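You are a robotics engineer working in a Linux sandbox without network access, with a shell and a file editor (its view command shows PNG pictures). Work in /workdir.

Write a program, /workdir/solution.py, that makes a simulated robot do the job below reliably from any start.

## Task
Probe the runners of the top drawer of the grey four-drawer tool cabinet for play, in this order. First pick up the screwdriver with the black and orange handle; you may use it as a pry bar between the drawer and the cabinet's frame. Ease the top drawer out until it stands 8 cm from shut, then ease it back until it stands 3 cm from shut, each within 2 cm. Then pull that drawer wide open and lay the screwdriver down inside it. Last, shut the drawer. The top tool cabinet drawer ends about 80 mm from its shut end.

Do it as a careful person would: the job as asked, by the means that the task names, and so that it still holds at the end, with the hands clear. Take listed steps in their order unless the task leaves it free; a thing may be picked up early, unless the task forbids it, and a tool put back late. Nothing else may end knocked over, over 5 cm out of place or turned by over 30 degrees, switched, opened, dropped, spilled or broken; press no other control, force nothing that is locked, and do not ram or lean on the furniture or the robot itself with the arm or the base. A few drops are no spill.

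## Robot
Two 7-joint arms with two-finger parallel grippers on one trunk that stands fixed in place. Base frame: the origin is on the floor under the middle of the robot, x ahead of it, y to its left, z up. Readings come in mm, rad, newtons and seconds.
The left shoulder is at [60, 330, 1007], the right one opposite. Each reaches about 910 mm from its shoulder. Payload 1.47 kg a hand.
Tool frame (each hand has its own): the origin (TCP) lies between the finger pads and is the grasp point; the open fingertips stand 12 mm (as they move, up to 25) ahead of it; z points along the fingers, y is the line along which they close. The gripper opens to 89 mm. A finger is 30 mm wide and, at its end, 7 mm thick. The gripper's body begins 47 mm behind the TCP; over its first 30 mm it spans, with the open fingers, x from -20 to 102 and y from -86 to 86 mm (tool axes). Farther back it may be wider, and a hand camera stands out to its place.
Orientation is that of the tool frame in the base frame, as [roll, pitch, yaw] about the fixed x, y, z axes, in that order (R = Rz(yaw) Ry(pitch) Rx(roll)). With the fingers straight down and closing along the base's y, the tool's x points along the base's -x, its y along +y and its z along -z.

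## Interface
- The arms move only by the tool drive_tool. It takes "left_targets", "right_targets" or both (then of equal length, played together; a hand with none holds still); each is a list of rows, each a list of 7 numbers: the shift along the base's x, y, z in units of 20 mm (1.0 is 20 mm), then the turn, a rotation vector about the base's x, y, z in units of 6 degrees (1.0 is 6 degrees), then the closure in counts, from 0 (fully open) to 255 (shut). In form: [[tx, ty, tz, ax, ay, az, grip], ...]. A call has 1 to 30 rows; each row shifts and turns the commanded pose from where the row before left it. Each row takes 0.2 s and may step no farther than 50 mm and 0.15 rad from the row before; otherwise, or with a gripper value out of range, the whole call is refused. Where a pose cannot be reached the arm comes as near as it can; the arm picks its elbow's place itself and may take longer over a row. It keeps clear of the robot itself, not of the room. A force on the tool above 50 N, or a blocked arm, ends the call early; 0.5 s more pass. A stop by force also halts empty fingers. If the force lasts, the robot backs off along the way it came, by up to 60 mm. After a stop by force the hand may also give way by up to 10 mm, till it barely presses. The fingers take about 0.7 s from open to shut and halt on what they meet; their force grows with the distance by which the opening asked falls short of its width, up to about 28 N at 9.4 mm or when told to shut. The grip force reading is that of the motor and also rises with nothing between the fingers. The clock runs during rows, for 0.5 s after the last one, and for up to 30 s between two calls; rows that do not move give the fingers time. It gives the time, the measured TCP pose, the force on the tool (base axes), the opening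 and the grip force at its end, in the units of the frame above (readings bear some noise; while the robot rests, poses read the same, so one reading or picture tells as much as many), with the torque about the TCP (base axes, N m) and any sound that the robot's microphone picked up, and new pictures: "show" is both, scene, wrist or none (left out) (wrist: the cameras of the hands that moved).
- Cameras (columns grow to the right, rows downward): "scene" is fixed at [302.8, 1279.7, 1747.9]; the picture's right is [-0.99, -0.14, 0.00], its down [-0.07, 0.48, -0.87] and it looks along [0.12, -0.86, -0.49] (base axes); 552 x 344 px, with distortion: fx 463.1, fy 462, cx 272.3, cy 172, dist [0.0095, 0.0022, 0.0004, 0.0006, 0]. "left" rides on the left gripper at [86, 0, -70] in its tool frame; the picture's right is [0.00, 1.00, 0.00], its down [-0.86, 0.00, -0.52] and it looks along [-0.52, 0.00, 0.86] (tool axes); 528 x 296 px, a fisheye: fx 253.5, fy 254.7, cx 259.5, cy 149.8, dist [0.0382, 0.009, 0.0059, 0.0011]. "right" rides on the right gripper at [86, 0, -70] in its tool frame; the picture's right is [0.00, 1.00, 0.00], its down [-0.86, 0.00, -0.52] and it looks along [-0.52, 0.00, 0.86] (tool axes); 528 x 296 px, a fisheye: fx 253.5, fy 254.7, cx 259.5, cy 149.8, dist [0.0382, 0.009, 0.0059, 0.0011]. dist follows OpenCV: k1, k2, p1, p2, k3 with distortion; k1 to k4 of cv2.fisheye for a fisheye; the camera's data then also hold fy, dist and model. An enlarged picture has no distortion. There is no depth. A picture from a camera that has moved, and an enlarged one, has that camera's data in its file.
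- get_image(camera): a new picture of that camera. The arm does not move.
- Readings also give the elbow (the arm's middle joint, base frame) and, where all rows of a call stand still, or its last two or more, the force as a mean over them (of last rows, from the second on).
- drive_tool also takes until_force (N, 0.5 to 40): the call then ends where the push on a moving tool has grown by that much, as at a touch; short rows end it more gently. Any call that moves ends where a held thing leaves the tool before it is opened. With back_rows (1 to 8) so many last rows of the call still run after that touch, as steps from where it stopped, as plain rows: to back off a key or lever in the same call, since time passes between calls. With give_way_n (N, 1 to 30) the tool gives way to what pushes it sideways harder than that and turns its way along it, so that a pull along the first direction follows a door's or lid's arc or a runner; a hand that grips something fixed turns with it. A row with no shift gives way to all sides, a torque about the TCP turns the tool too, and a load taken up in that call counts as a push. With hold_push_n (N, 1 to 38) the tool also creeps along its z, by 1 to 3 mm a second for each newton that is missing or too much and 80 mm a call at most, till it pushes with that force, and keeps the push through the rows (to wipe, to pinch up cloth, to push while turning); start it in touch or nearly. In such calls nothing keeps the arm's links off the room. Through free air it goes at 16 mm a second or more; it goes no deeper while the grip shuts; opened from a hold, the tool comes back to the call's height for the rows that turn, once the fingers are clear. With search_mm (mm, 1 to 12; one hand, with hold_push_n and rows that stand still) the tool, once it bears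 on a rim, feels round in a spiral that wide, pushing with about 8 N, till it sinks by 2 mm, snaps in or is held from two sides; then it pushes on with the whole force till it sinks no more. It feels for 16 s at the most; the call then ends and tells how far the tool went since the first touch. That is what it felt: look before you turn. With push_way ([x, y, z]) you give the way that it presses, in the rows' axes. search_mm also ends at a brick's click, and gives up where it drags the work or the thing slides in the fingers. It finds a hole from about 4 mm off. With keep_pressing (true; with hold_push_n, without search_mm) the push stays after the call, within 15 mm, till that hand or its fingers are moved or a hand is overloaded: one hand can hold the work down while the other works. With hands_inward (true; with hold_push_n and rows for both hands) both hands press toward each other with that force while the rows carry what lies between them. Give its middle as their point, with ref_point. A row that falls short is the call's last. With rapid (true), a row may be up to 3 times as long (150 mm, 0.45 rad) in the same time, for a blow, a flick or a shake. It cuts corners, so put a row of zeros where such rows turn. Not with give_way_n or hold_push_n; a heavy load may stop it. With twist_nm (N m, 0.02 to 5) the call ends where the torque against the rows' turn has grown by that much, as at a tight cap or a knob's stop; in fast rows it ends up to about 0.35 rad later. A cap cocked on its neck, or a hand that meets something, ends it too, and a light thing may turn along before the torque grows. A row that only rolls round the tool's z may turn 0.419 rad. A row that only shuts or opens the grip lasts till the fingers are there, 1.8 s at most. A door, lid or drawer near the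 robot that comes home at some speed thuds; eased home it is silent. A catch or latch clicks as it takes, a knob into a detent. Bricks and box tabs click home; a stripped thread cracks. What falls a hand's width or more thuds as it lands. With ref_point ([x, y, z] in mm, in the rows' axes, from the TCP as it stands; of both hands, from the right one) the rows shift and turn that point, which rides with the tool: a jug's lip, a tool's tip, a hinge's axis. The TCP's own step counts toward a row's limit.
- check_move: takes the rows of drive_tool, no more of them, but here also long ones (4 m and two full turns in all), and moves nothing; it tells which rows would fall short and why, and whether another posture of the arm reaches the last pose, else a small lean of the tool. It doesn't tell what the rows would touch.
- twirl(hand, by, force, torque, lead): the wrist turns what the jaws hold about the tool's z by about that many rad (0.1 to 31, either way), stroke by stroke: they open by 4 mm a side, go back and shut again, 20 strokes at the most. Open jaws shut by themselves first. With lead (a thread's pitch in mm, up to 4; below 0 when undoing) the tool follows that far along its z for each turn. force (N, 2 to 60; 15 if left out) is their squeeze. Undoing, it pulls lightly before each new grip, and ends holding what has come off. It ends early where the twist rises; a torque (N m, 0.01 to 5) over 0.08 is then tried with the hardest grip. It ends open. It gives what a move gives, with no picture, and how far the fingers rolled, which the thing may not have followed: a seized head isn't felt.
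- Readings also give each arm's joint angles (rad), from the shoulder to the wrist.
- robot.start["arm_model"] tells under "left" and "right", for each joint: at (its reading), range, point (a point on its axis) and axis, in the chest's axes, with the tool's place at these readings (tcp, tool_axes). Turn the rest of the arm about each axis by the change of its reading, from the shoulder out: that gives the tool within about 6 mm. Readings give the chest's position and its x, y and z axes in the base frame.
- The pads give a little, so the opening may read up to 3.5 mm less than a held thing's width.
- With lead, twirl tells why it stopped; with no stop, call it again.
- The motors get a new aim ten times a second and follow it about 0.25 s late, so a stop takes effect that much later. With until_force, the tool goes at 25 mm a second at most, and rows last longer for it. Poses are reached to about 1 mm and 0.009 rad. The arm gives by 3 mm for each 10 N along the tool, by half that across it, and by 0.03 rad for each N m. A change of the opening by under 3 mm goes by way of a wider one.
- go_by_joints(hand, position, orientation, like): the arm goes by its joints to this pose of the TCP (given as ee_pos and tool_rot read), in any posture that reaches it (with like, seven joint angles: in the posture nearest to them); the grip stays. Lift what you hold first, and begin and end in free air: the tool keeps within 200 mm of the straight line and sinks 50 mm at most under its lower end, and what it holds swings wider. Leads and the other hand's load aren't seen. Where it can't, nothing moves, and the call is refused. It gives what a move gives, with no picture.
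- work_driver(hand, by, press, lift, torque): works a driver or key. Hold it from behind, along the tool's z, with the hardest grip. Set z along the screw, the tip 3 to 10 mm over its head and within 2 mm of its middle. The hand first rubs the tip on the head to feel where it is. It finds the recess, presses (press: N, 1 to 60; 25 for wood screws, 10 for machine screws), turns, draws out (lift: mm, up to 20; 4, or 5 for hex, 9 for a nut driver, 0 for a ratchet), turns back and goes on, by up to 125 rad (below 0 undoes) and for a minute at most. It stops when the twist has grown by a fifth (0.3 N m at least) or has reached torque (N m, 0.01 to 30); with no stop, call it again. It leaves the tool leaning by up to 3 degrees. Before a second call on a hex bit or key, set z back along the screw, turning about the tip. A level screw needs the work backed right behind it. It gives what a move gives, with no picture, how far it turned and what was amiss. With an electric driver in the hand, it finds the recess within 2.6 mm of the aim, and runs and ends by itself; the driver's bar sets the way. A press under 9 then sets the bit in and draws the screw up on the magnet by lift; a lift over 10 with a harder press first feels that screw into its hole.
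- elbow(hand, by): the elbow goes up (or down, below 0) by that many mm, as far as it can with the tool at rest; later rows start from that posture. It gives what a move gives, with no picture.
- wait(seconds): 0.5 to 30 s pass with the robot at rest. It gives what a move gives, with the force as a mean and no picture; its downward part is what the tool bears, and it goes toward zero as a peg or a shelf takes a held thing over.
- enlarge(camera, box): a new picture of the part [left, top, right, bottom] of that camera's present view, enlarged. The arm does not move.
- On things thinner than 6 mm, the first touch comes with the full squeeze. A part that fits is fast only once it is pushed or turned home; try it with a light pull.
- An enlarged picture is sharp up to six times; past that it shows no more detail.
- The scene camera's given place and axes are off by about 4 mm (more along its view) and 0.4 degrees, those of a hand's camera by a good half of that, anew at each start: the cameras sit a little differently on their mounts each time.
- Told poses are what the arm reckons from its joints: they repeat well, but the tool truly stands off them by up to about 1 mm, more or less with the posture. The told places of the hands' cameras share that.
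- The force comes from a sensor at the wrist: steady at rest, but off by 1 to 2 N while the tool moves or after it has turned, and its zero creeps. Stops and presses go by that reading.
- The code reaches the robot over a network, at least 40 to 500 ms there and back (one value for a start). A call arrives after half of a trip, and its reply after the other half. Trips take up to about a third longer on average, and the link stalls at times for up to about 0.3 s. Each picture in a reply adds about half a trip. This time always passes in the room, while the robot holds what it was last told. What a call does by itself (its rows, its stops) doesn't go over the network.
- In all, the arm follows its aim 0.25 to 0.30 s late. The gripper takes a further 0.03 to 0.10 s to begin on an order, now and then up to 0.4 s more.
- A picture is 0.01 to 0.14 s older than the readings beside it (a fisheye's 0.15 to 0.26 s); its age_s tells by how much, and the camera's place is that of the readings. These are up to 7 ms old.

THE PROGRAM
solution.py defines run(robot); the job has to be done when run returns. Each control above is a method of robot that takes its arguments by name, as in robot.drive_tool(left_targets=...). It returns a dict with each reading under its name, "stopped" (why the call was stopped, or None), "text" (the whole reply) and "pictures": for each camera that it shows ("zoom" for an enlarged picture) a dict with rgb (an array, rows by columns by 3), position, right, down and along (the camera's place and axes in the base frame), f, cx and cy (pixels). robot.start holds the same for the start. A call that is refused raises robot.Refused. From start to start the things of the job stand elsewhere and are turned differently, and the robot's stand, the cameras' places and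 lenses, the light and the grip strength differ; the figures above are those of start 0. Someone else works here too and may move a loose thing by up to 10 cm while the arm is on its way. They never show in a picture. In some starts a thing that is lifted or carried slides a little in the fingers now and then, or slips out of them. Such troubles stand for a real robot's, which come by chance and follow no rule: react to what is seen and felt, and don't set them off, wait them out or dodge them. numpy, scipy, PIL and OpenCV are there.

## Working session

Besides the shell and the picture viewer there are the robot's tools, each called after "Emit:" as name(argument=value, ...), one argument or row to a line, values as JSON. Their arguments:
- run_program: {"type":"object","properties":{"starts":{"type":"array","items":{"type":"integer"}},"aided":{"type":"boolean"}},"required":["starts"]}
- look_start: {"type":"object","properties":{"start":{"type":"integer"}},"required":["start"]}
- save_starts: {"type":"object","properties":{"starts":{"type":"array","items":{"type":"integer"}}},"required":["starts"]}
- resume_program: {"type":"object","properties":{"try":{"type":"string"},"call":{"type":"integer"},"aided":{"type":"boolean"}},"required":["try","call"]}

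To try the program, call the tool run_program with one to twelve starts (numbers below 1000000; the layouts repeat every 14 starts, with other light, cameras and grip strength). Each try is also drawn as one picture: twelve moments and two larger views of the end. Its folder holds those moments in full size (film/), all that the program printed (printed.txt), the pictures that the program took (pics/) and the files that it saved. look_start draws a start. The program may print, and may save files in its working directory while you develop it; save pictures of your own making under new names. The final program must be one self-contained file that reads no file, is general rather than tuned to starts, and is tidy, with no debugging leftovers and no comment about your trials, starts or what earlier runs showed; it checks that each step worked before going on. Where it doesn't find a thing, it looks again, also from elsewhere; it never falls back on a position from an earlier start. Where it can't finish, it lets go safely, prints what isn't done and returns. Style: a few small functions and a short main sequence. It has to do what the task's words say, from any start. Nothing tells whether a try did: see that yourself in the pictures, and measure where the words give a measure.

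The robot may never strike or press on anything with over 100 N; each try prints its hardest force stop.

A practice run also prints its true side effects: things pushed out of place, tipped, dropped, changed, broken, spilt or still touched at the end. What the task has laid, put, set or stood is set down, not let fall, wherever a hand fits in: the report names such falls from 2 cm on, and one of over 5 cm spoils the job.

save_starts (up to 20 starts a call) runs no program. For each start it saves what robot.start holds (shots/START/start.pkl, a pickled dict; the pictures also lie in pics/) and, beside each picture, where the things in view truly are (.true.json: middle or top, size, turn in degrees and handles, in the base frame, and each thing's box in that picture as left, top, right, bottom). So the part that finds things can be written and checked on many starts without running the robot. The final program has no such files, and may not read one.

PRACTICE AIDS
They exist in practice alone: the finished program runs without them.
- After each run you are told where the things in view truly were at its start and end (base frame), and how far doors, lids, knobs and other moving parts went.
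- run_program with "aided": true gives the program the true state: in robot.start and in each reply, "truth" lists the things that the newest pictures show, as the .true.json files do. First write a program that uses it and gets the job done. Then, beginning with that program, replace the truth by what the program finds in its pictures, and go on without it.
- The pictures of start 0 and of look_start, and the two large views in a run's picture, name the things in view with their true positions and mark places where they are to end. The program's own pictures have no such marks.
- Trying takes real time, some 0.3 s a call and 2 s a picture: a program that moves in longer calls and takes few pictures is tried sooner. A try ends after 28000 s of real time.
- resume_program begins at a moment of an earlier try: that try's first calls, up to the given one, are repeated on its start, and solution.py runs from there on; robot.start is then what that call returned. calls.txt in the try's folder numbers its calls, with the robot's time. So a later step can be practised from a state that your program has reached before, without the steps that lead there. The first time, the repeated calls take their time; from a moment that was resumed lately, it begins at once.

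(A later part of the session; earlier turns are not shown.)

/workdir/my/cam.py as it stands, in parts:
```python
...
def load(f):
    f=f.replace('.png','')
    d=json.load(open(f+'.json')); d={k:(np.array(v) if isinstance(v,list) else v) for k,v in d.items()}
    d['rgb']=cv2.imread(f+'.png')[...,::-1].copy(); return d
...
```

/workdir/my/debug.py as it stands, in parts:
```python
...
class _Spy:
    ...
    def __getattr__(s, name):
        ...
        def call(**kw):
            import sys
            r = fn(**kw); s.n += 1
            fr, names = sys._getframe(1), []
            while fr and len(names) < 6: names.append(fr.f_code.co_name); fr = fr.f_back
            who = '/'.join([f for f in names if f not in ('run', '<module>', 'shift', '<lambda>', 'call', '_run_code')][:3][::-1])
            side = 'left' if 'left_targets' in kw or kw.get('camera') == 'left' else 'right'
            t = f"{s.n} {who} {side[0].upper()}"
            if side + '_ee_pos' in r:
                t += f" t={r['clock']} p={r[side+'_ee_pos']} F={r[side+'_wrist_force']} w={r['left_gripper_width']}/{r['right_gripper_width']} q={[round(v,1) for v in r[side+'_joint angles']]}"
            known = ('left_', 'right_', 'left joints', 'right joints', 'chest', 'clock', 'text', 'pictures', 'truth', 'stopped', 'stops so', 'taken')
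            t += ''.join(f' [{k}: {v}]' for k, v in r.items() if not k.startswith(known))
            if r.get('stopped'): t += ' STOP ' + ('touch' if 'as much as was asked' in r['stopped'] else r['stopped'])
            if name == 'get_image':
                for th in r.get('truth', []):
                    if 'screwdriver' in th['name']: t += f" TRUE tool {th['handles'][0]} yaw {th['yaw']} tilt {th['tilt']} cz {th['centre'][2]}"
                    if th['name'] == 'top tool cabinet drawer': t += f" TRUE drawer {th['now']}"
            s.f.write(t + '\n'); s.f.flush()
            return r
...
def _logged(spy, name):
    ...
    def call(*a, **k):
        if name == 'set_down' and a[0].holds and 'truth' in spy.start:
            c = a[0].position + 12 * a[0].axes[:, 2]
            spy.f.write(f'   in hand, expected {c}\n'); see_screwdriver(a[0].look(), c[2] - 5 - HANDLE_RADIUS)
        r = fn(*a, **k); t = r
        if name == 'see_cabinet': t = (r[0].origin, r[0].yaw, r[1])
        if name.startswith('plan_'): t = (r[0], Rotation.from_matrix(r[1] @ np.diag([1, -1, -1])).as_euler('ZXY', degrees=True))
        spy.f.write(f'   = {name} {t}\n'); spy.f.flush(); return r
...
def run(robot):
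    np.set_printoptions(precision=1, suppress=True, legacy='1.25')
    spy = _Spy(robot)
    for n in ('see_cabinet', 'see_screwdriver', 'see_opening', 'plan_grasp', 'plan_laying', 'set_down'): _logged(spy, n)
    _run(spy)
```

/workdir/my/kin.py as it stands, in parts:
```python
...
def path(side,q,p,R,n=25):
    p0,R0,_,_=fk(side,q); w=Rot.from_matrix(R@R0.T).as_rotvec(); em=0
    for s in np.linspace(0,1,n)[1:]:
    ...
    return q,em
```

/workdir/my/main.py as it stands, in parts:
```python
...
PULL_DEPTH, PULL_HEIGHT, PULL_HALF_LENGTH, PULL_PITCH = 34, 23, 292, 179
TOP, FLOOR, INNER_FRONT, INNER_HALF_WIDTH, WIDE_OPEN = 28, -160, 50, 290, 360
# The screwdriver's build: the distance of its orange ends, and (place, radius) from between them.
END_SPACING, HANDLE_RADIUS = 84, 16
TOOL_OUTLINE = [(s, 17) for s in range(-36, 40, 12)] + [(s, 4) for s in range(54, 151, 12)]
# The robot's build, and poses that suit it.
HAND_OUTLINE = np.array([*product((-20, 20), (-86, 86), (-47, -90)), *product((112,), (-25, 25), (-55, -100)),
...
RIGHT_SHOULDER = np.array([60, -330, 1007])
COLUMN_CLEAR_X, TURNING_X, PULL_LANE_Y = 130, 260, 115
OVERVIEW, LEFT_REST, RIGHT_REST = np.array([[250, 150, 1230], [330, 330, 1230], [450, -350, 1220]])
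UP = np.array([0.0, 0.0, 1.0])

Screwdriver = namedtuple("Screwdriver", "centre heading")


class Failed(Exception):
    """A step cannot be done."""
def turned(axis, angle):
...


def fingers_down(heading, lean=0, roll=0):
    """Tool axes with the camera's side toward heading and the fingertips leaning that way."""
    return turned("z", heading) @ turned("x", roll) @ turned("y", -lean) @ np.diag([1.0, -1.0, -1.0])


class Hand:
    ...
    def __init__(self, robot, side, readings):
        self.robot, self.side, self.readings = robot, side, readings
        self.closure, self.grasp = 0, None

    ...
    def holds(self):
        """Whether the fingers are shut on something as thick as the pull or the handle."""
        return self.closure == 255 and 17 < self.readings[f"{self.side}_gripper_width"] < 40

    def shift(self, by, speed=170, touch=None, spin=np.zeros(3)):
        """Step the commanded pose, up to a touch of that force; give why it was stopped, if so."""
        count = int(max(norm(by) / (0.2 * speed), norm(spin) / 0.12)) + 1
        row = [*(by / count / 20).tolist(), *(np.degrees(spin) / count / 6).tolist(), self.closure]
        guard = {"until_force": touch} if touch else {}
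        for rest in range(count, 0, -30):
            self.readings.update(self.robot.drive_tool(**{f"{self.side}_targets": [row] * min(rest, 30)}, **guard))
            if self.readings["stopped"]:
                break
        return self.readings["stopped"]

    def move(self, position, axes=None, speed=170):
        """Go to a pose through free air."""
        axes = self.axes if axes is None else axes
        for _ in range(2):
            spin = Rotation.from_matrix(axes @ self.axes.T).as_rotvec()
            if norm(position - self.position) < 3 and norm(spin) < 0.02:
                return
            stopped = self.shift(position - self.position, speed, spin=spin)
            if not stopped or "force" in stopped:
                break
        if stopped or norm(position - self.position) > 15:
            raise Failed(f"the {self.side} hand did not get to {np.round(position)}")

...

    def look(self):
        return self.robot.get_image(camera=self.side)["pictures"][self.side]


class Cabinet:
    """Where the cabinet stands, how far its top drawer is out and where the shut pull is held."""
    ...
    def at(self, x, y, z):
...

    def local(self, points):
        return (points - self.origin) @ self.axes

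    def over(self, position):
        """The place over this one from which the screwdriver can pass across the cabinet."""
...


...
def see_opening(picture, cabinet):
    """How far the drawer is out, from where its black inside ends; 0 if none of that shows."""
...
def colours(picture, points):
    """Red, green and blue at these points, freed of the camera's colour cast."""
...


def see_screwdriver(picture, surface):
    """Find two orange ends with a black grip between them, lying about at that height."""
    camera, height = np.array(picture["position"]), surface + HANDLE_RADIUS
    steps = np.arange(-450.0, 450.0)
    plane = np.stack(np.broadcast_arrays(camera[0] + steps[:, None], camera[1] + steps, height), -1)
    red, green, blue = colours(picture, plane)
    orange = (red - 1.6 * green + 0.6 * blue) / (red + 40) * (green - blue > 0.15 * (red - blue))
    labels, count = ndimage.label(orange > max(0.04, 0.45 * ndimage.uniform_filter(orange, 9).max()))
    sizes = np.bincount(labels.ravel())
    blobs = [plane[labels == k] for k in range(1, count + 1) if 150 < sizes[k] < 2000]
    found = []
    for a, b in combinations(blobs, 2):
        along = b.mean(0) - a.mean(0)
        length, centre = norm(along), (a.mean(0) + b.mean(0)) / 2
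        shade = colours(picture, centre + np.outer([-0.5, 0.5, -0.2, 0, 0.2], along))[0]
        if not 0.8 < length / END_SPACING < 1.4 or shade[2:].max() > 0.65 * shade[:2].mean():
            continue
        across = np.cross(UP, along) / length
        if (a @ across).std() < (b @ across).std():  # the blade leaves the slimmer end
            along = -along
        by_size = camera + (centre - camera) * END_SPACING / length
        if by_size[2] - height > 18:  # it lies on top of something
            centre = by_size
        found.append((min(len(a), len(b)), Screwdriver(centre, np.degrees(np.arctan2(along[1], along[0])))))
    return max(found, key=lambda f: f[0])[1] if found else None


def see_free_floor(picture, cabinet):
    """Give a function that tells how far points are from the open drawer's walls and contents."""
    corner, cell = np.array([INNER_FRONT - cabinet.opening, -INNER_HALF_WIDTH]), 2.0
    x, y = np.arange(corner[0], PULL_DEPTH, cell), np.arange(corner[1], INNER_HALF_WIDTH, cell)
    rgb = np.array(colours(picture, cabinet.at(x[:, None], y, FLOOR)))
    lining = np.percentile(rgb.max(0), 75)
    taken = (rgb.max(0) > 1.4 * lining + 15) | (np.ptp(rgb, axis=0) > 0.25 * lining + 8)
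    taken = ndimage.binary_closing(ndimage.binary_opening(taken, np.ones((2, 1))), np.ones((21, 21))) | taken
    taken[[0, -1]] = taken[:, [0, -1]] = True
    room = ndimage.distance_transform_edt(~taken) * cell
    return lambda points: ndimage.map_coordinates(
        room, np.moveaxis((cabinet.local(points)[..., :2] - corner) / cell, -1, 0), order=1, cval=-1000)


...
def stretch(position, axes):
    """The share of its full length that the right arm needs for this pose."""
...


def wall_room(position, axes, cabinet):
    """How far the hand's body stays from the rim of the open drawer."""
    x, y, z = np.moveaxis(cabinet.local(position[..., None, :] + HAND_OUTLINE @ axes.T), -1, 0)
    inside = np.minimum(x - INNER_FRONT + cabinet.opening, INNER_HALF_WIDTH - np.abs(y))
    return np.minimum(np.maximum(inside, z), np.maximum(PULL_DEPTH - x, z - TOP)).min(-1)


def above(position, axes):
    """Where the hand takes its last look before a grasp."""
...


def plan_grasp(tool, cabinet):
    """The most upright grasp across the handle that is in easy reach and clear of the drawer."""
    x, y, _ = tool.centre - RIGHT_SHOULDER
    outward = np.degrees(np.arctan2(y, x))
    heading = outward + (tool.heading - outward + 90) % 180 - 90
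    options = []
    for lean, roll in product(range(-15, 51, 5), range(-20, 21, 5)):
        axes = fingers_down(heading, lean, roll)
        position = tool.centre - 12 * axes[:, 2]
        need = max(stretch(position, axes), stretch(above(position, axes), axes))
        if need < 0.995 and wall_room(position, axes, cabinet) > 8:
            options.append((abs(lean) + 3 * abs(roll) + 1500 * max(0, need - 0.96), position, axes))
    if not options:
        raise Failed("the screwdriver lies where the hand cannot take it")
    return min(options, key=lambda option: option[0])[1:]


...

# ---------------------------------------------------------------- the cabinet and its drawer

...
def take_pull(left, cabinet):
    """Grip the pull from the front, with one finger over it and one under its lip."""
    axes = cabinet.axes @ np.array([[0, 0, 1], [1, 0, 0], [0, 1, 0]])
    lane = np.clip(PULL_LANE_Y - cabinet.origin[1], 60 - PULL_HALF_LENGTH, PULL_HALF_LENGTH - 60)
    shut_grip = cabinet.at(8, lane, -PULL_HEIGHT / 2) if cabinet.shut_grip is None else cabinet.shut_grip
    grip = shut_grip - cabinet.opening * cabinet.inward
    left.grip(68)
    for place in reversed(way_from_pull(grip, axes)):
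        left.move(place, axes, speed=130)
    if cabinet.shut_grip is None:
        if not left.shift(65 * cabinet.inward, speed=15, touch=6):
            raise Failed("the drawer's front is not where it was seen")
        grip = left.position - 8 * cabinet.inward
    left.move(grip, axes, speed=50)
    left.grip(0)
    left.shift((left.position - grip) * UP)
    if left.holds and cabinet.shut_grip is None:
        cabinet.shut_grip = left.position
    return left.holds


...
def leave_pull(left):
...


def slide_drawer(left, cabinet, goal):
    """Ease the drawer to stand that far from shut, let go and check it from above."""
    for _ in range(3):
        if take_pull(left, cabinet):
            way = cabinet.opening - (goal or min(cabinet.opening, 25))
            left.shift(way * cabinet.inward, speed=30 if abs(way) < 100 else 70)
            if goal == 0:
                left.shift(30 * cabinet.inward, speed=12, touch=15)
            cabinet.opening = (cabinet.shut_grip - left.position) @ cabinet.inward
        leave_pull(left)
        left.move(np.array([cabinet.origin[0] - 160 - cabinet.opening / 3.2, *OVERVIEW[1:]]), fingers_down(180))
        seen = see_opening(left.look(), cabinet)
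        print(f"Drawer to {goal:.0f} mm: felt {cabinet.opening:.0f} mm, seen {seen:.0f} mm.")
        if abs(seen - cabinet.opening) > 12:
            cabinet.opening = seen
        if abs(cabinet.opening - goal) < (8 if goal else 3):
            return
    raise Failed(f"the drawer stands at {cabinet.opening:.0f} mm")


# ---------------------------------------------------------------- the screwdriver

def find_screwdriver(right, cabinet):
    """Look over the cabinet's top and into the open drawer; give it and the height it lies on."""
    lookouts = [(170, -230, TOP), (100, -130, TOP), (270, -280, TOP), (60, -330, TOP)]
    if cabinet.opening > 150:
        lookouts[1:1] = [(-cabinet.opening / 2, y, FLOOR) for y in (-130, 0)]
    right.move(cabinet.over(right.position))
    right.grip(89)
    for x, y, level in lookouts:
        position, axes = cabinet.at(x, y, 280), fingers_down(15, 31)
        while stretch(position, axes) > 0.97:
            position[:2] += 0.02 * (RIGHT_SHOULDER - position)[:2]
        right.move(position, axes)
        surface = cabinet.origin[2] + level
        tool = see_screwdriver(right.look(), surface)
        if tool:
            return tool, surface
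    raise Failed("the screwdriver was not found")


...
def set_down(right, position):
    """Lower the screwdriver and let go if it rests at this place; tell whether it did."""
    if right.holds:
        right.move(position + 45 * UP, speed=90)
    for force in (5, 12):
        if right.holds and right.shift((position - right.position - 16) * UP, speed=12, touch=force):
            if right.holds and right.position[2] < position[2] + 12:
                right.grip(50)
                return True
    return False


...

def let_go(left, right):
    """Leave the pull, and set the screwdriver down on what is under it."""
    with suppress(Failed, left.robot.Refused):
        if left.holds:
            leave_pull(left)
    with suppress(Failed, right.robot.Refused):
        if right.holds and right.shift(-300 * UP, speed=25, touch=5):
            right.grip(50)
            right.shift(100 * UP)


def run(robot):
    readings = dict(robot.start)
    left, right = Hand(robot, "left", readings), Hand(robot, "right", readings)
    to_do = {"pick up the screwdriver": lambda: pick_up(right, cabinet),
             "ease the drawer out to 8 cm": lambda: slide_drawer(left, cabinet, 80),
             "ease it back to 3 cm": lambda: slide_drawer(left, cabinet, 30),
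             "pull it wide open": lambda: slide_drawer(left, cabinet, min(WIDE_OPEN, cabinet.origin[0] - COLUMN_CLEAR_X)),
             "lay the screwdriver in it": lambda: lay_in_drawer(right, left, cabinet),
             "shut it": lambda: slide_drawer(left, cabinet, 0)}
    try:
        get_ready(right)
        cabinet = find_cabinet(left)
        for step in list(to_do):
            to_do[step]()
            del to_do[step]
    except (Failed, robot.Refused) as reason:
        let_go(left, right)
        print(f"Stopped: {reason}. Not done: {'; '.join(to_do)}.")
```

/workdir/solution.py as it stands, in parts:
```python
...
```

```bash
cd /workdir && cp my/main.py my/main_v2.py && python3 - <<'E'
s=open('my/main.py').read()
def rep(a,b):
    global s
    assert s.count(a)==1,(s.count(a),a)
    s=s.replace(a,b)
def between(a,b,new):
    global s
    i=s.index(a); j=s.index(b,i) if b else len(s)
    s=s[:i]+new+s[j:]
rep('''# The robot's build''','''# Where to take it (place, thickness, opening of the fingers): the handle, or else the blade.
BY_HANDLE, BY_BLADE = (0, 33, 60), (88, 6, 28)
# The robot's build''')
rep("COLUMN_CLEAR_X, TURNING_X, PULL_LANE_Y = 130, 260, 115","NEAREST_GRIP_X, TURNING_X, PULL_LANE_Y = 131, 260, 115")
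rep('''Screwdriver = namedtuple("Screwdriver", "centre heading")
''','''Screwdriver = namedtuple("Screwdriver", "centre blade")
Grasp = namedtuple("Grasp", "position axes tool")
''')
rep("self.closure, self.grasp = 0, None","self.closure, self.thickness, self.grasp = 0, 0, None")
between('''        """Whether the fingers are shut''',"    def shift",'''        """Whether the fingers are shut on something as thick as what they were to take."""
        width = self.readings[f"{self.side}_gripper_width"]
        return self.closure == 255 and abs(width - self.thickness) < 3 + 0.25 * self.thickness

''')
between('''        """Go to a pose through free air."""''',"    def look",'''        """Go to a pose through free air; the way ends early where the hand loses its load."""
        axes, loaded = self.axes if axes is None else axes, self.holds
        for _ in range(3):
            spin = Rotation.from_matrix(axes @ self.axes.T).as_rotvec()
            if norm(position - self.position) < 3 and norm(spin) < 0.02:
                return
            stopped = self.shift(position - self.position, speed, spin=spin)
            if loaded and not self.holds:
                return
            if not stopped or "left the tool" not in stopped:
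                break
        if stopped or norm(position - self.position) > 15:
            raise Failed(f"the {self.side} hand did not get to {np.round(position)}")

    def grip(self, width):
        self.closure = round(255 * (1 - width / 89))
        self.shift(np.zeros(3))

    def close_on(self, thickness):
        self.thickness = thickness
        self.grip(0)

''')
rep("Screwdriver(centre, np.degrees(np.arctan2(along[1], along[0])))","Screwdriver(centre, along / length)")
rep('''def see_free_floor(''','''def see_in_place(picture, tool):
    """Whether an orange end of the handle still shows where it was."""
    ends = np.array(list(product((-50, -44, -38, 38, 44, 50), (-7, 0, 7), (8,))))
    red, _, blue = colours(picture, tool.centre + ends @ [tool.blade, np.cross(UP, tool.blade), UP])
    return np.sum(red - blue > 0.25 * (red + 40)) >= 3


def see_free_floor(''')
rep('''def fingers_down(''','''def heading_of(way):
    return np.degrees(np.arctan2(way[1], way[0]))


def fingers_down(''')
rep('''def wall_room(''','''def within_reach(position, axes):
    """The position, drawn level toward the shoulder as far as needed."""
    while stretch(position, axes) > 0.97:
        position = position + (RIGHT_SHOULDER - position) * (0.02, 0.02, 0)
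    return position


def wall_room(''')
between("def plan_grasp(","# ---------------------------------------------------------------- the cabinet",'''def plan_grasp(tool, place, cabinet):
    """The most upright grasp across that place that is in reach and clear of the drawer, if any."""
    outward = heading_of(tool.centre - RIGHT_SHOULDER)
    heading = outward + (heading_of(tool.blade) - outward + 90) % 180 - 90
    options = [(np.inf, None)]
    for lean, roll in product(range(-15, 46, 5), range(-20, 21, 5)):
        axes = fingers_down(heading, lean, roll)
        position = tool.centre + place * tool.blade - 12 * axes[:, 2]
        need = max(stretch(position, axes), stretch(cabinet.over(above(position, axes)), axes))
        if need < 0.99 and wall_room(position, axes, cabinet) > 8:
            options.append((abs(lean) + 3 * abs(roll) + 1500 * max(0, need - 0.96), Grasp(position, axes, tool)))
    return min(options, key=lambda option: option[0])[1]


def plan_laying(grasp, free_floor, cabinet):
    """The pose that lays the screwdriver level with most room for it, the fingers and the hand."""
    x, y = np.arange(INNER_FRONT - cabinet.opening, 0, 6.0), np.arange(-INNER_HALF_WIDTH, INNER_HALF_WIDTH, 6.0)
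    spots = cabinet.at(x[:, None], y, FLOOR + HANDLE_RADIUS).reshape(-1, 3)
    options = []
    for heading in range(-10, 131, 10):
        turn = turned("z", heading - heading_of(grasp.axes[:, 0]))
        axes, blade, offset = turn @ grasp.axes, turn @ grasp.tool.blade, turn @ (grasp.position - grasp.tool.centre)
        discs = [(s * blade, radius) for s, radius in TOOL_OUTLINE] + [(offset + s * axes[:, 1], 20) for s in (-26, 26)]
        positions = spots + offset
        room = np.min([free_floor(spots + middle) - radius for middle, radius in discs], 0)
        walls = wall_room(positions, axes, cabinet)
        score = np.minimum(np.minimum(room, walls), 30) - 0.02 * norm(positions - RIGHT_SHOULDER, axis=1)
        score[(walls < 12) | (room < 0) | (stretch(positions + 260 * UP, axes) > 0.97)] = -np.inf
        options.append((score.max(), positions[score.argmax()], axes))
    score, position, axes = max(options, key=lambda option: option[0])
    if np.isinf(score):
        raise Failed("no free place shows in the drawer")
    return position, axes


''')
rep("    left.grip(0)\n","    left.close_on(PULL_HEIGHT)\n")
between("def slide_drawer(","def let_go(",'''def slide_drawer(left, cabinet, goal):
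    """Ease the drawer to stand that far from shut, let go and check it from above."""
    for _ in range(3):
        if take_pull(left, cabinet):
            way = cabinet.opening - (goal or min(cabinet.opening, 25))
            left.shift(way * cabinet.inward, speed=30 if abs(way) < 100 else 60)
            if goal == 0:
                left.shift(30 * cabinet.inward, speed=12, touch=15)
        felt = max(0, (cabinet.shut_grip - left.position) @ cabinet.inward) if left.holds else np.inf
        leave_pull(left)
        back = 160 + min(felt, WIDE_OPEN) / 3.2
        left.move(np.array([cabinet.origin[0] - back, *OVERVIEW[1:]]), fingers_down(180))
        seen = see_opening(left.look(), cabinet)
        agreed = abs(felt - seen) < (15 if seen else 40)  # a narrow gap may not show
        cabinet.opening = felt if agreed else seen
        if agreed and abs(felt - goal) < (8 if goal else 3):
            print(f"The drawer stands {felt:.0f} mm from shut (seen: {seen:.0f} mm).")
            return
    raise Failed(f"the drawer stands {cabinet.opening:.0f} mm from shut")


# ---------------------------------------------------------------- the screwdriver

def look_for_screwdriver(right, cabinet):
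    """The screwdriver, if it shows from here on the cabinet's top or in the open drawer."""
    picture = right.look()
    for level, front, back in ((TOP, 0, DEPTH), (FLOOR, INNER_FRONT - cabinet.opening, DEPTH - cabinet.opening)):
        tool = (level == TOP or cabinet.opening > 150) and see_screwdriver(picture, cabinet.origin[2] + level)
        if tool:
            x, y, _ = cabinet.local(tool.centre)
            if front < x < back and abs(y) < INNER_HALF_WIDTH + 80:
                return tool
    return None


def find_screwdriver(right, cabinet):
    """Rise and look; if it doesn't show, look from several places over the top and the drawer."""
    lookouts = [(170, -230), (100, -130), (270, -280), (60, -330)]
    if cabinet.opening > 150:
        lookouts[1:1] = [(-cabinet.opening / 2, y) for y in (-130, 0)]
    right.move(cabinet.over(right.position), speed=110)
    right.grip(89)
    axes = fingers_down(15, 31)
    while not (tool := look_for_screwdriver(right, cabinet)):
        if not lookouts:
            raise Failed("the screwdriver was not found")
        right.move(within_reach(cabinet.at(*lookouts.pop(0), 280), axes), axes)
    return tool


def aim_at_screwdriver(right, cabinet, place, opening):
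    """Hover over it till a close look shows it where the hand is aimed; give that grasp, if any."""
    tool = find_screwdriver(right, cabinet)
    for _ in range(5):
        grasp = plan_grasp(tool, place, cabinet)
        if not grasp:
            break
        hover = above(grasp.position, grasp.axes)
        right.grip(opening)
        right.move(cabinet.over(hover), grasp.axes)
        right.move(hover, grasp.axes, speed=110)
        tool = look_for_screwdriver(right, cabinet)
        if tool and norm(tool.centre - grasp.tool.centre) < 10 and norm(tool.blade - grasp.tool.blade) < 0.07:
            return Grasp(tool.centre + place * tool.blade - 12 * grasp.axes[:, 2], grasp.axes, tool)
        tool = tool or find_screwdriver(right, cabinet)
    return None


def try_grasp(right, cabinet, place, thickness, opening):
    """Reach down till the fingertips touch, close if it still lies between them, and rise."""
    grasp = aim_at_screwdriver(right, cabinet, place, max(opening, 60))
    if not grasp:
        return
    right.grip(opening)
    if not right.shift(grasp.position + 15 * UP - right.position, speed=25, touch=6):
        right.shift(-30 * UP, speed=10, touch=4)
    right.shift(5 * UP)
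    if right.position[2] < grasp.position[2] + 18 and see_in_place(right.look(), grasp.tool):
        right.close_on(thickness)
        right.grasp = grasp._replace(position=right.position)
        if not right.holds:
            right.grip(opening)
    right.move(above(grasp.position, grasp.axes), speed=70)
    right.move(cabinet.over(right.position), speed=90)


def pick_up(right, cabinet):
    """Take the screwdriver, unless it is in the hand, and keep it away from the top's edges."""
    tries = [BY_HANDLE] * 3 + [BY_BLADE, BY_HANDLE, BY_BLADE, BY_BLADE]
    while not right.holds:
        if not tries:
            raise Failed("the screwdriver could not be taken")
        try_grasp(right, cabinet, *tries.pop(0))
        x, y, z = cabinet.local(right.position)
        if right.holds and x > 0:
            right.move(within_reach(cabinet.at(np.clip(x, 140, 220), max(y, -230), z), right.axes), speed=90)


def set_down(right, position):
    """Lower the screwdriver and let go if it rests at this place; tell whether it did."""
    if right.holds:
        right.move(position + 45 * UP, speed=90)
    for force in (5, 12):
        if right.holds and right.shift((position - right.position - 16) * UP, speed=12, touch=force):
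            if right.holds and right.position[2] < position[2] + 12:
                right.grip(right.thickness + 18)
                return True
    return False


def lay_in_drawer(right, left, cabinet):
    """Lay the screwdriver on a free part of the drawer's floor and see that it lies there."""
    free_floor = see_free_floor(left.look(), cabinet)
    left.move(LEFT_REST)
    for _ in range(4):
        pick_up(right, cabinet)
        position, axes = plan_laying(right.grasp, free_floor, cabinet)
        right.move(cabinet.over(position), axes, speed=120)
        laid = set_down(right, position)
        if right.holds:
            right.move(cabinet.over(position), speed=110)
            continue
        tool = find_screwdriver(right, cabinet)
        if cabinet.local(tool.centre)[2] < 0 and (laid or not plan_grasp(tool, 0, cabinet)):
            print("The screwdriver lies in the drawer." if laid else "The screwdriver slipped and fell into the drawer.")
            right.move(RIGHT_REST, fingers_down(20))
            return
    raise Failed("the screwdriver did not come to rest on the drawer's floor")


''')
rep("            right.grip(50)\n","            right.grip(right.thickness + 18)\n")
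rep("min(WIDE_OPEN, cabinet.origin[0] - COLUMN_CLEAR_X)","min(WIDE_OPEN, cabinet.shut_grip[0] - NEAREST_GRIP_X)")
rep("TOP, FLOOR, INNER_FRONT, INNER_HALF_WIDTH, WIDE_OPEN = 28, -160, 50, 290, 360","TOP, FLOOR, DEPTH, INNER_FRONT, INNER_HALF_WIDTH, WIDE_OPEN = 28, -160, 520, 50, 290, 360")
open('my/main.py','w').write(s)
d=open('my/debug.py').read()
i=d.index("        if name == 'set_down'"); j=d.index("        r = fn(*a, **k); t = r")
d=d[:i]+d[j:]
d=d.replace("if name.startswith('plan_'):","if name == 'see_screwdriver' and r: t = (r.centre, round(heading_of(r.blade), 1))\n        if name.startswith('plan_') and r:").replace("'set_down')","'set_down', 'see_in_place')").replace("round(v,1)","round(v,2)")
open('my/debug.py','w').write(d)
E
cat my/main.py my/debug.py > solution.py; python3 -c "import solution"; python3 --version
cat > my/t4.py <<'E'
import sys,glob,re; sys.path.insert(0,'my')
from cam import *; from main import *
import json
np.set_printoptions(precision=0,suppress=True,linewidth=250)
for i in range(14):
    T=json.load(open(f'shots/{i}/pics/000_scene.true.json'))['things']
    hx,hy,_=[t for t in T if 'top tool cabinet drawer'==t['name']][0]['handles'][0]; t=[t for t in T if 'screwdriver' in t['name']][0]
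    cab=Cabinet(np.array([hx-2,hy,940.]),0.); b=turned('z',t['yaw'])[:,0]; c=np.array(t['centre'])-52*b
    out=[]
    for a in [None,*range(0,360,45)]:
        cc=c if a is None else c+100*turned('z',a)[:,0]
        x,y,_=cab.local(cc+20*b)
        if x<50 or y<-335: out.append('  off  '); continue
        tool=Screwdriver(cc,b); g=plan_grasp(tool,0,cab); k='h'
        if not g: g=plan_grasp(tool,88,cab); k='B'
        if not g: out.append(' NONE  '); continue
        e=Rotation.from_matrix(g.axes@np.diag([1,-1,-1])).as_euler('ZXY',degrees=True); out.append(f'{k}{-e[2]:3.0f}{e[1]:3.0f}')
    print(f'{i:2d}',cab.local(c)[:2],t['yaw'],' | '.join(out))
E
python3 my/t4.py
```

```text
Python 3.13.15
 0 [ 347. -268.] -164.0 h 35 -0 | B 35 -0 | B 35 -0 | h 45  0 | h 25  0 | h 20  0 |   off   |   off   |   off  
 1 [ 234. -226.] -34.0 h 20  0 | h 45  0 | h 45  0 | h 35 -0 | h 10  0 | h -0  0 | h -0  0 |   off   | h 30  0
 2 [ 260. -237.] -4.0 h 20  0 | h 40  0 | h 40  0 | h 30  0 | h 15  0 | h  5  0 | h  5  0 |   off   | h 25  0
 3 [  74. -197.] 81.0 h -0  0 | h 20  0 | h 20  0 | h 10  0 |   off   |   off   |   off   | h -0  0 | h  5  0
 4 [ 151. -258.] 160.0 h 10 -0 | h 30  0 | h 30  0 | h 20  0 | h  5  0 |   off   | h -0  0 |   off   | h 20  0
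 5 [ 226. -276.] -13.0 h 15  0 | h 35  0 | h 35  0 | h 30  0 | h 10  0 | h -0  0 |   off   |   off   |   off  
 6 [ 110. -320.] 71.0 h -0  0 | h 10  0 | h  5  0 | h -0  0 |   off   |   off   |   off   |   off   |   off  
 7 [  98. -326.] 77.0 h -0  0 | h 15  0 | h 10  0 | h -0  0 |   off   |   off   |   off   |   off   |   off  
 8 [ 217. -325.] 6.0 h 10  0 | h 25  0 | h 20 -0 | h 15  0 | h -0  0 | h -0  0 |   off   |   off   |   off  
 9 [ 263. -312.] 172.0 h 15  0 | h 30  0 | h 30  0 | h 20  0 | h  5  0 | h -0  0 |   off   |   off   |   off  
10 [ 265. -327.] 4.0 h 15  0 | h 30  0 | h 25  0 | h 20  0 | h  5  0 | h -0  0 |   off   |   off   |   off  
11 [  78. -259.] -15.0 h -0  0 | h 10  0 | h 10  0 | h -0  0 |   off   |   off   |   off   |   off   | h  5  0
12 [ 189. -294.] -113.0 h 20  0 | h 40 -5 | h 40  0 | h 20  0 | h  5  0 | h -0  0 |   off   |   off   |   off  
13 [ 332. -292.] 178.0 h 30  0 | h 45 10 | h 45  0 | h 35  0 | h 20  0 | h 15  0 |   off   |   off   |   off  
```

Emit:
run_program(
  starts=[3,13,14,17,19,23,25,26,27,28,41,42],
  aided=true,
)

```text
start 3: the program ran to its end; ended at 170 s after 85 calls; force stops 0; side effects: none; picture: runs/013_start3/film.png
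truly, at the start (base frame, mm): cross screwdriver middle [558.0, 54.0, 985.0], turned 81.0 degrees; top tool cabinet drawer middle [628.0, 200.0, 840.0], slid to 0.0 (shut 0.0, open 375.0)
truly, at the end (base frame, mm): top tool cabinet drawer middle [628.0, 200.0, 840.0], slid to 0.0 (shut 0.0, open 375.0)
truly, parts that move: top tool cabinet drawer slides from 0 (shut) to 375 (open) mm: 0 at the start, 0 to 351.4 on the way, 0 at the end; second tool cabinet drawer slides from 0 (shut) to 375 (open) mm: 0 at the start, 0 to 0 on the way, 0 at the end
The drawer stands 78 mm from shut (seen: 77 mm).
The drawer stands 33 mm from shut (seen: 32 mm).
The drawer stands 351 mm from shut (seen: 354 mm).
The screwdriver lies in the drawer.
The drawer stands 0 mm from shut (seen: 0 mm).

start 13: the program ran to its end; ended at 153 s after 68 calls; force stops 0; side effects: none; picture: runs/013_start13/film.png
truly, at the start (base frame, mm): cross screwdriver middle [756.0, -140.0, 985.0], turned 178.0 degrees; top tool cabinet drawer middle [628.0, 150.0, 840.0], slid to 0.0 (shut 0.0, open 375.0)
truly, at the end (base frame, mm): cross screwdriver middle [380.0, 240.0, 804.0], turned -163.0 degrees; top tool cabinet drawer middle [277.0, 150.0, 840.0], slid to 351.1 (shut 0.0, open 375.0); top tool cabinet drawer inside top [380.0, 150.0, 783.0], turned -90.0 degrees; adjustable spanner middle [490.0, 170.0, 791.0], turned -86.0 degrees; spanner middle [380.0, 148.0, 787.0], turned -89.0 degrees; pliers middle [262.0, 140.0, 791.0], turned -95.0 degrees; flat carton blank middle [730.0, 150.0, 973.0], turned -89.0 degrees; flat carton blank middle [730.0, 154.0, 985.0], turned -90.0 degrees; flat carton blank middle [730.0, 158.0, 997.0],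 turned -91.0 degrees; flat carton blank middle [733.0, 152.0, 979.0], turned -92.0 degrees; flat carton blank middle [733.0, 156.0, 991.0], turned -88.0 degrees; tape measure middle [400.0, -70.0, 817.0], turned -10.0 degrees; second tool cabinet drawer middle [628.0, 150.0, 661.0], slid to 0.0 (shut 0.0, open 375.0)
truly, parts that move: top tool cabinet drawer slides from 0 (shut) to 375 (open) mm: 0 at the start, 0 to 351.1 on the way, 351.1 at the end; second tool cabinet drawer slides from 0 (shut) to 375 (open) mm: 0 at the start, 0 to 0 on the way, 0 at the end; third tool cabinet drawer slides from 0 (shut) to 375 (open) mm: 0 at the start, 0 to 0 on the way, 0 at the end
The drawer stands 78 mm from shut (seen: 78 mm).
The drawer stands 32 mm from shut (seen: 31 mm).
The drawer stands 352 mm from shut (seen: 353 mm).
Stopped: the right hand did not get to [ 370.  321. 1052.]. Not done: lay the screwdriver in it; shut it.

start 14: the program ran to its end; ended at 183 s after 85 calls; force stops 0; side effects: none; picture: runs/013_start14/film.png
truly, at the start (base frame, mm): cross screwdriver middle [773.0, -82.0, 985.0], turned -164.0 degrees; top tool cabinet drawer middle [628.0, 200.0, 840.0], slid to 0.0 (shut 0.0, open 375.0)
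truly, at the end (base frame, mm): top tool cabinet drawer middle [628.0, 200.0, 840.0], slid to -0.0 (shut 0.0, open 375.0)
truly, parts that move: top tool cabinet drawer slides from 0 (shut) to 375 (open) mm: 0 at the start, 0 to 352.3 on the way, -0 at the end; second tool cabinet drawer slides from 0 (shut) to 375 (open) mm: 0 at the start, 0 to 0 on the way, 0 at the end
The drawer stands 78 mm from shut (seen: 77 mm).
The drawer stands 32 mm from shut (seen: 33 mm).
The drawer stands 352 mm from shut (seen: 350 mm).
The screwdriver lies in the drawer.
The drawer stands 0 mm from shut (seen: 0 mm).

start 17: the program ran to its end; ended at 174 s after 85 calls; force stops 0; side effects: none; picture: runs/013_start17/film.png
truly, at the start (base frame, mm): cross screwdriver middle [558.0, 54.0, 985.0], turned 81.0 degrees; top tool cabinet drawer middle [628.0, 200.0, 840.0], slid to 0.0 (shut 0.0, open 375.0)
truly, at the end (base frame, mm): top tool cabinet drawer middle [628.0, 200.0, 840.0], slid to -0.0 (shut 0.0, open 375.0)
truly, parts that move: top tool cabinet drawer slides from 0 (shut) to 375 (open) mm: 0 at the start, 0 to 351 on the way, -0 at the end; second tool cabinet drawer slides from 0 (shut) to 375 (open) mm: 0 at the start, 0 to 0 on the way, 0 at the end
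The drawer stands 78 mm from shut (seen: 75 mm).
The drawer stands 32 mm from shut (seen: 29 mm).
The drawer stands 350 mm from shut (seen: 351 mm).
The screwdriver lies in the drawer.
The drawer stands 0 mm from shut (seen: 0 mm).

start 19: the program ran to its end; ended at 46 s after 28 calls; force stops 0; side effects: none; picture: runs/013_start19/film.png
truly, at the start (base frame, mm): cross screwdriver middle [753.0, -88.0, 985.0], turned -13.0 degrees; top tool cabinet drawer middle [628.0, 200.0, 840.0], slid to 0.0 (shut 0.0, open 375.0)
truly, at the end (base frame, mm): cross screwdriver middle [723.0, -49.0, 985.0], turned -12.0 degrees; top tool cabinet drawer middle [628.0, 200.0, 840.0], slid to 0.0 (shut 0.0, open 375.0); flat carton blank middle [730.0, 208.0, 997.0], turned -91.0 degrees; flat carton blank middle [730.0, 204.0, 985.0], turned -90.0 degrees; flat carton blank middle [733.0, 206.0, 991.0], turned -88.0 degrees; flat carton blank middle [733.0, 202.0, 979.0], turned -92.0 degrees; flat carton blank middle [730.0, 200.0, 973.0], turned -89.0 degrees
truly, parts that move: top tool cabinet drawer slides from 0 (shut) to 375 (open) mm: 0 at the start, 0 to 0 on the way, 0 at the end; second tool cabinet drawer slides from 0 (shut) to 375 (open) mm: 0 at the start, 0 to 0 on the way, 0 at the end
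Stopped: the left hand did not get to [ 439.  115. 1088.]. Not done: ease the drawer out to 8 cm; ease it back to 3 cm; pull it wide open; lay the screwdriver in it; shut it.

start 23: the program ran to its end; ended at 182 s after 85 calls; force stops 0; side effects: none; picture: runs/013_start23/film.png
truly, at the start (base frame, mm): cross screwdriver middle [688.0, -205.0, 985.0], turned 172.0 degrees; top tool cabinet drawer middle [628.0, 100.0, 840.0], slid to 0.0 (shut 0.0, open 375.0)
truly, at the end (base frame, mm): top tool cabinet drawer middle [628.0, 100.0, 840.0], slid to 0.0 (shut 0.0, open 375.0)
truly, parts that move: top tool cabinet drawer slides from 0 (shut) to 375 (open) mm: 0 at the start, 0 to 352.3 on the way, 0 at the end; second tool cabinet drawer slides from 0 (shut) to 375 (open) mm: 0 at the start, 0 to 0 on the way, 0 at the end
The drawer stands 78 mm from shut (seen: 76 mm).
The drawer stands 31 mm from shut (seen: 28 mm).
The drawer stands 352 mm from shut (seen: 351 mm).
The screwdriver lies in the drawer.
The drawer stands 0 mm from shut (seen: 0 mm).

start 25: the program ran to its end; ended at 177 s after 85 calls; force stops 0; side effects: none; picture: runs/013_start25/film.png
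truly, at the start (base frame, mm): cross screwdriver middle [654.0, -172.0, 985.0], turned -15.0 degrees; top tool cabinet drawer middle [678.0, 100.0, 840.0], slid to 0.0 (shut 0.0, open 375.0)
truly, at the end (base frame, mm): top tool cabinet drawer middle [678.0, 100.0, 840.0], slid to -0.0 (shut 0.0, open 375.0)
truly, parts that move: top tool cabinet drawer slides from 0 (shut) to 375 (open) mm: 0 at the start, 0 to 360.7 on the way, -0 at the end; second tool cabinet drawer slides from 0 (shut) to 375 (open) mm: 0 at the start, 0 to 0 on the way, 0 at the end
The drawer stands 79 mm from shut (seen: 76 mm).
The drawer stands 31 mm from shut (seen: 27 mm).
The drawer stands 360 mm from shut (seen: 362 mm).
The screwdriver lies in the drawer.
The drawer stands 0 mm from shut (seen: 0 mm).

start 26: the program ran to its end; ended at 181 s after 85 calls; force stops 0; side effects: none; picture: runs/013_start26/film.png
truly, at the start (base frame, mm): cross screwdriver middle [695.0, -242.0, 985.0], turned -113.0 degrees; top tool cabinet drawer middle [678.0, 100.0, 840.0], slid to 0.0 (shut 0.0, open 375.0)
truly, at the end (base frame, mm): top tool cabinet drawer middle [678.0, 100.0, 840.0], slid to -0.0 (shut 0.0, open 375.0)
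truly, parts that move: top tool cabinet drawer slides from 0 (shut) to 375 (open) mm: 0 at the start, 0 to 358.2 on the way, -0 at the end; second tool cabinet drawer slides from 0 (shut) to 375 (open) mm: 0 at the start, 0 to 0 on the way, 0 at the end
The drawer stands 79 mm from shut (seen: 77 mm).
The drawer stands 31 mm from shut (seen: 29 mm).
The drawer stands 358 mm from shut (seen: 360 mm).
The screwdriver lies in the drawer.
The drawer stands 0 mm from shut (seen: 0 mm).

start 27: the program ran to its end; ended at 133 s after 68 calls; force stops 0; side effects: none; picture: runs/013_start27/film.png
truly, at the start (base frame, mm): cross screwdriver middle [756.0, -140.0, 985.0], turned 178.0 degrees; top tool cabinet drawer middle [628.0, 150.0, 840.0], slid to 0.0 (shut 0.0, open 375.0)
truly, at the end (base frame, mm): cross screwdriver middle [367.0, 254.0, 798.0], turned -169.0 degrees; top tool cabinet drawer middle [276.0, 150.0, 840.0], slid to 351.8 (shut 0.0, open 375.0); top tool cabinet drawer inside top [379.0, 150.0, 783.0], turned -90.0 degrees; spanner middle [380.0, 150.0, 787.0], turned -89.0 degrees; adjustable spanner middle [489.0, 170.0, 791.0], turned -86.0 degrees; pliers middle [261.0, 140.0, 791.0], turned -95.0 degrees; flat carton blank middle [730.0, 150.0, 973.0], turned -89.0 degrees; flat carton blank middle [730.0, 154.0, 985.0], turned -90.0 degrees; flat carton blank middle [730.0, 158.0, 997.0], turned -91.0 degrees; flat carton blank middle [733.0, 152.0, 979.0], turned -92.0 degrees; flat carton blank middle [733.0, 156.0, 991.0], turned -88.0 degrees; tape measure middle [399.0, -70.0, 817.0], turned -10.0 degrees
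truly, parts that move: top tool cabinet drawer slides from 0 (shut) to 375 (open) mm: 0 at the start, 0 to 351.8 on the way, 351.8 at the end; second tool cabinet drawer slides from 0 (shut) to 375 (open) mm: 0 at the start, 0 to 0 on the way, 0 at the end; third tool cabinet drawer slides from 0 (shut) to 375 (open) mm: 0 at the start, 0 to 0 on the way, 0 at the end
The drawer stands 78 mm from shut (seen: 78 mm).
The drawer stands 32 mm from shut (seen: 30 mm).
The drawer stands 351 mm from shut (seen: 354 mm).
Stopped: the right hand did not get to [ 369.  315. 1052.]. Not done: lay the screwdriver in it; shut it.

start 28: the program ran to its end; ended at 246 s after 106 calls; force stops 0; side effects: none; picture: runs/013_start28/film.png
truly, at the start (base frame, mm): cross screwdriver middle [773.0, -82.0, 985.0], turned -164.0 degrees; top tool cabinet drawer middle [628.0, 200.0, 840.0], slid to 0.0 (shut 0.0, open 375.0)
truly, at the end (base frame, mm): top tool cabinet drawer middle [628.0, 200.0, 840.0], slid to -0.0 (shut 0.0, open 375.0)
truly, parts that move: top tool cabinet drawer slides from 0 (shut) to 375 (open) mm: 0 at the start, 0 to 352.6 on the way, -0 at the end; second tool cabinet drawer slides from 0 (shut) to 375 (open) mm: 0 at the start, 0 to 0 on the way, 0 at the end
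The drawer stands 79 mm from shut (seen: 77 mm).
The drawer stands 31 mm from shut (seen: 29 mm).
The drawer stands 352 mm from shut (seen: 352 mm).
The screwdriver lies in the drawer.
The drawer stands 0 mm from shut (seen: 0 mm).

start 41: the program ran to its end; ended at 139 s after 68 calls; force stops 0; side effects: none; picture: runs/013_start41/film.png
truly, at the start (base frame, mm): cross screwdriver middle [756.0, -140.0, 985.0], turned 178.0 degrees; top tool cabinet drawer middle [628.0, 150.0, 840.0], slid to 0.0 (shut 0.0, open 375.0); flat carton blank middle [730.0, 158.0, 997.0], turned -91.0 degrees
truly, at the end (base frame, mm): cross screwdriver middle [375.0, 246.0, 803.0], turned -164.0 degrees; top tool cabinet drawer middle [277.0, 150.0, 840.0], slid to 351.5 (shut 0.0, open 375.0); top tool cabinet drawer inside top [379.0, 150.0, 783.0], turned -90.0 degrees; adjustable spanner middle [490.0, 170.0, 791.0], turned -86.0 degrees; spanner middle [379.0, 148.0, 787.0], turned -89.0 degrees; pliers middle [262.0, 140.0, 791.0], turned -95.0 degrees; flat carton blank middle [730.0, 150.0, 973.0], turned -89.0 degrees; flat carton blank middle [730.0, 154.0, 985.0], turned -90.0 degrees; flat carton blank middle [730.0, 158.0, 997.0], turned -91.0 degrees; flat carton blank middle [733.0, 152.0, 979.0], turned -92.0 degrees; flat carton blank middle [733.0, 156.0, 991.0], turned -88.0 degrees; tape measure middle [399.0, -70.0, 817.0], turned -10.0 degrees; second tool cabinet drawer middle [628.0, 150.0, 661.0], slid to 0.0 (shut 0.0, open 375.0)
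truly, parts that move: top tool cabinet drawer slides from 0 (shut) to 375 (open) mm: 0 at the start, 0 to 351.5 on the way, 351.5 at the end; second tool cabinet drawer slides from 0 (shut) to 375 (open) mm: 0 at the start, 0 to 0 on the way, 0 at the end; third tool cabinet drawer slides from 0 (shut) to 375 (open) mm: 0 at the start, 0 to 0 on the way, 0 at the end
The drawer stands 78 mm from shut (seen: 76 mm).
The drawer stands 32 mm from shut (seen: 29 mm).
The drawer stands 351 mm from shut (seen: 353 mm).
Stopped: the right hand did not get to [ 370.  315. 1054.]. Not done: lay the screwdriver in it; shut it.

start 42: the program ran to its end; ended at 308 s after 206 calls; force stops 0; side effects: screwdriver was dragged, not carried; picture: runs/013_start42/film.png
truly, at the start (base frame, mm): cross screwdriver middle [773.0, -82.0, 985.0], turned -164.0 degrees; top tool cabinet drawer middle [628.0, 200.0, 840.0], slid to 0.0 (shut 0.0, open 375.0)
truly, at the end (base frame, mm): cross screwdriver middle [856.0, -61.0, 985.0], turned -166.0 degrees; top tool cabinet drawer middle [628.0, 200.0, 840.0], slid to 0.0 (shut 0.0, open 375.0); flat carton blank middle [730.0, 208.0, 997.0], turned -91.0 degrees; flat carton blank middle [733.0, 206.0, 991.0], turned -88.0 degrees; flat carton blank middle [730.0, 204.0, 985.0], turned -90.0 degrees; flat carton blank middle [733.0, 202.0, 979.0], turned -92.0 degrees; flat carton blank middle [730.0, 200.0, 973.0], turned -89.0 degrees
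truly, parts that move: top tool cabinet drawer slides from 0 (shut) to 375 (open) mm: 0 at the start, 0 to 0 on the way, 0 at the end
Stopped: the screwdriver could not be taken. Not done: pick up the screwdriver; ease the drawer out to 8 cm; ease it back to 3 cm; pull it wide open; lay the screwdriver in it; shut it.
```

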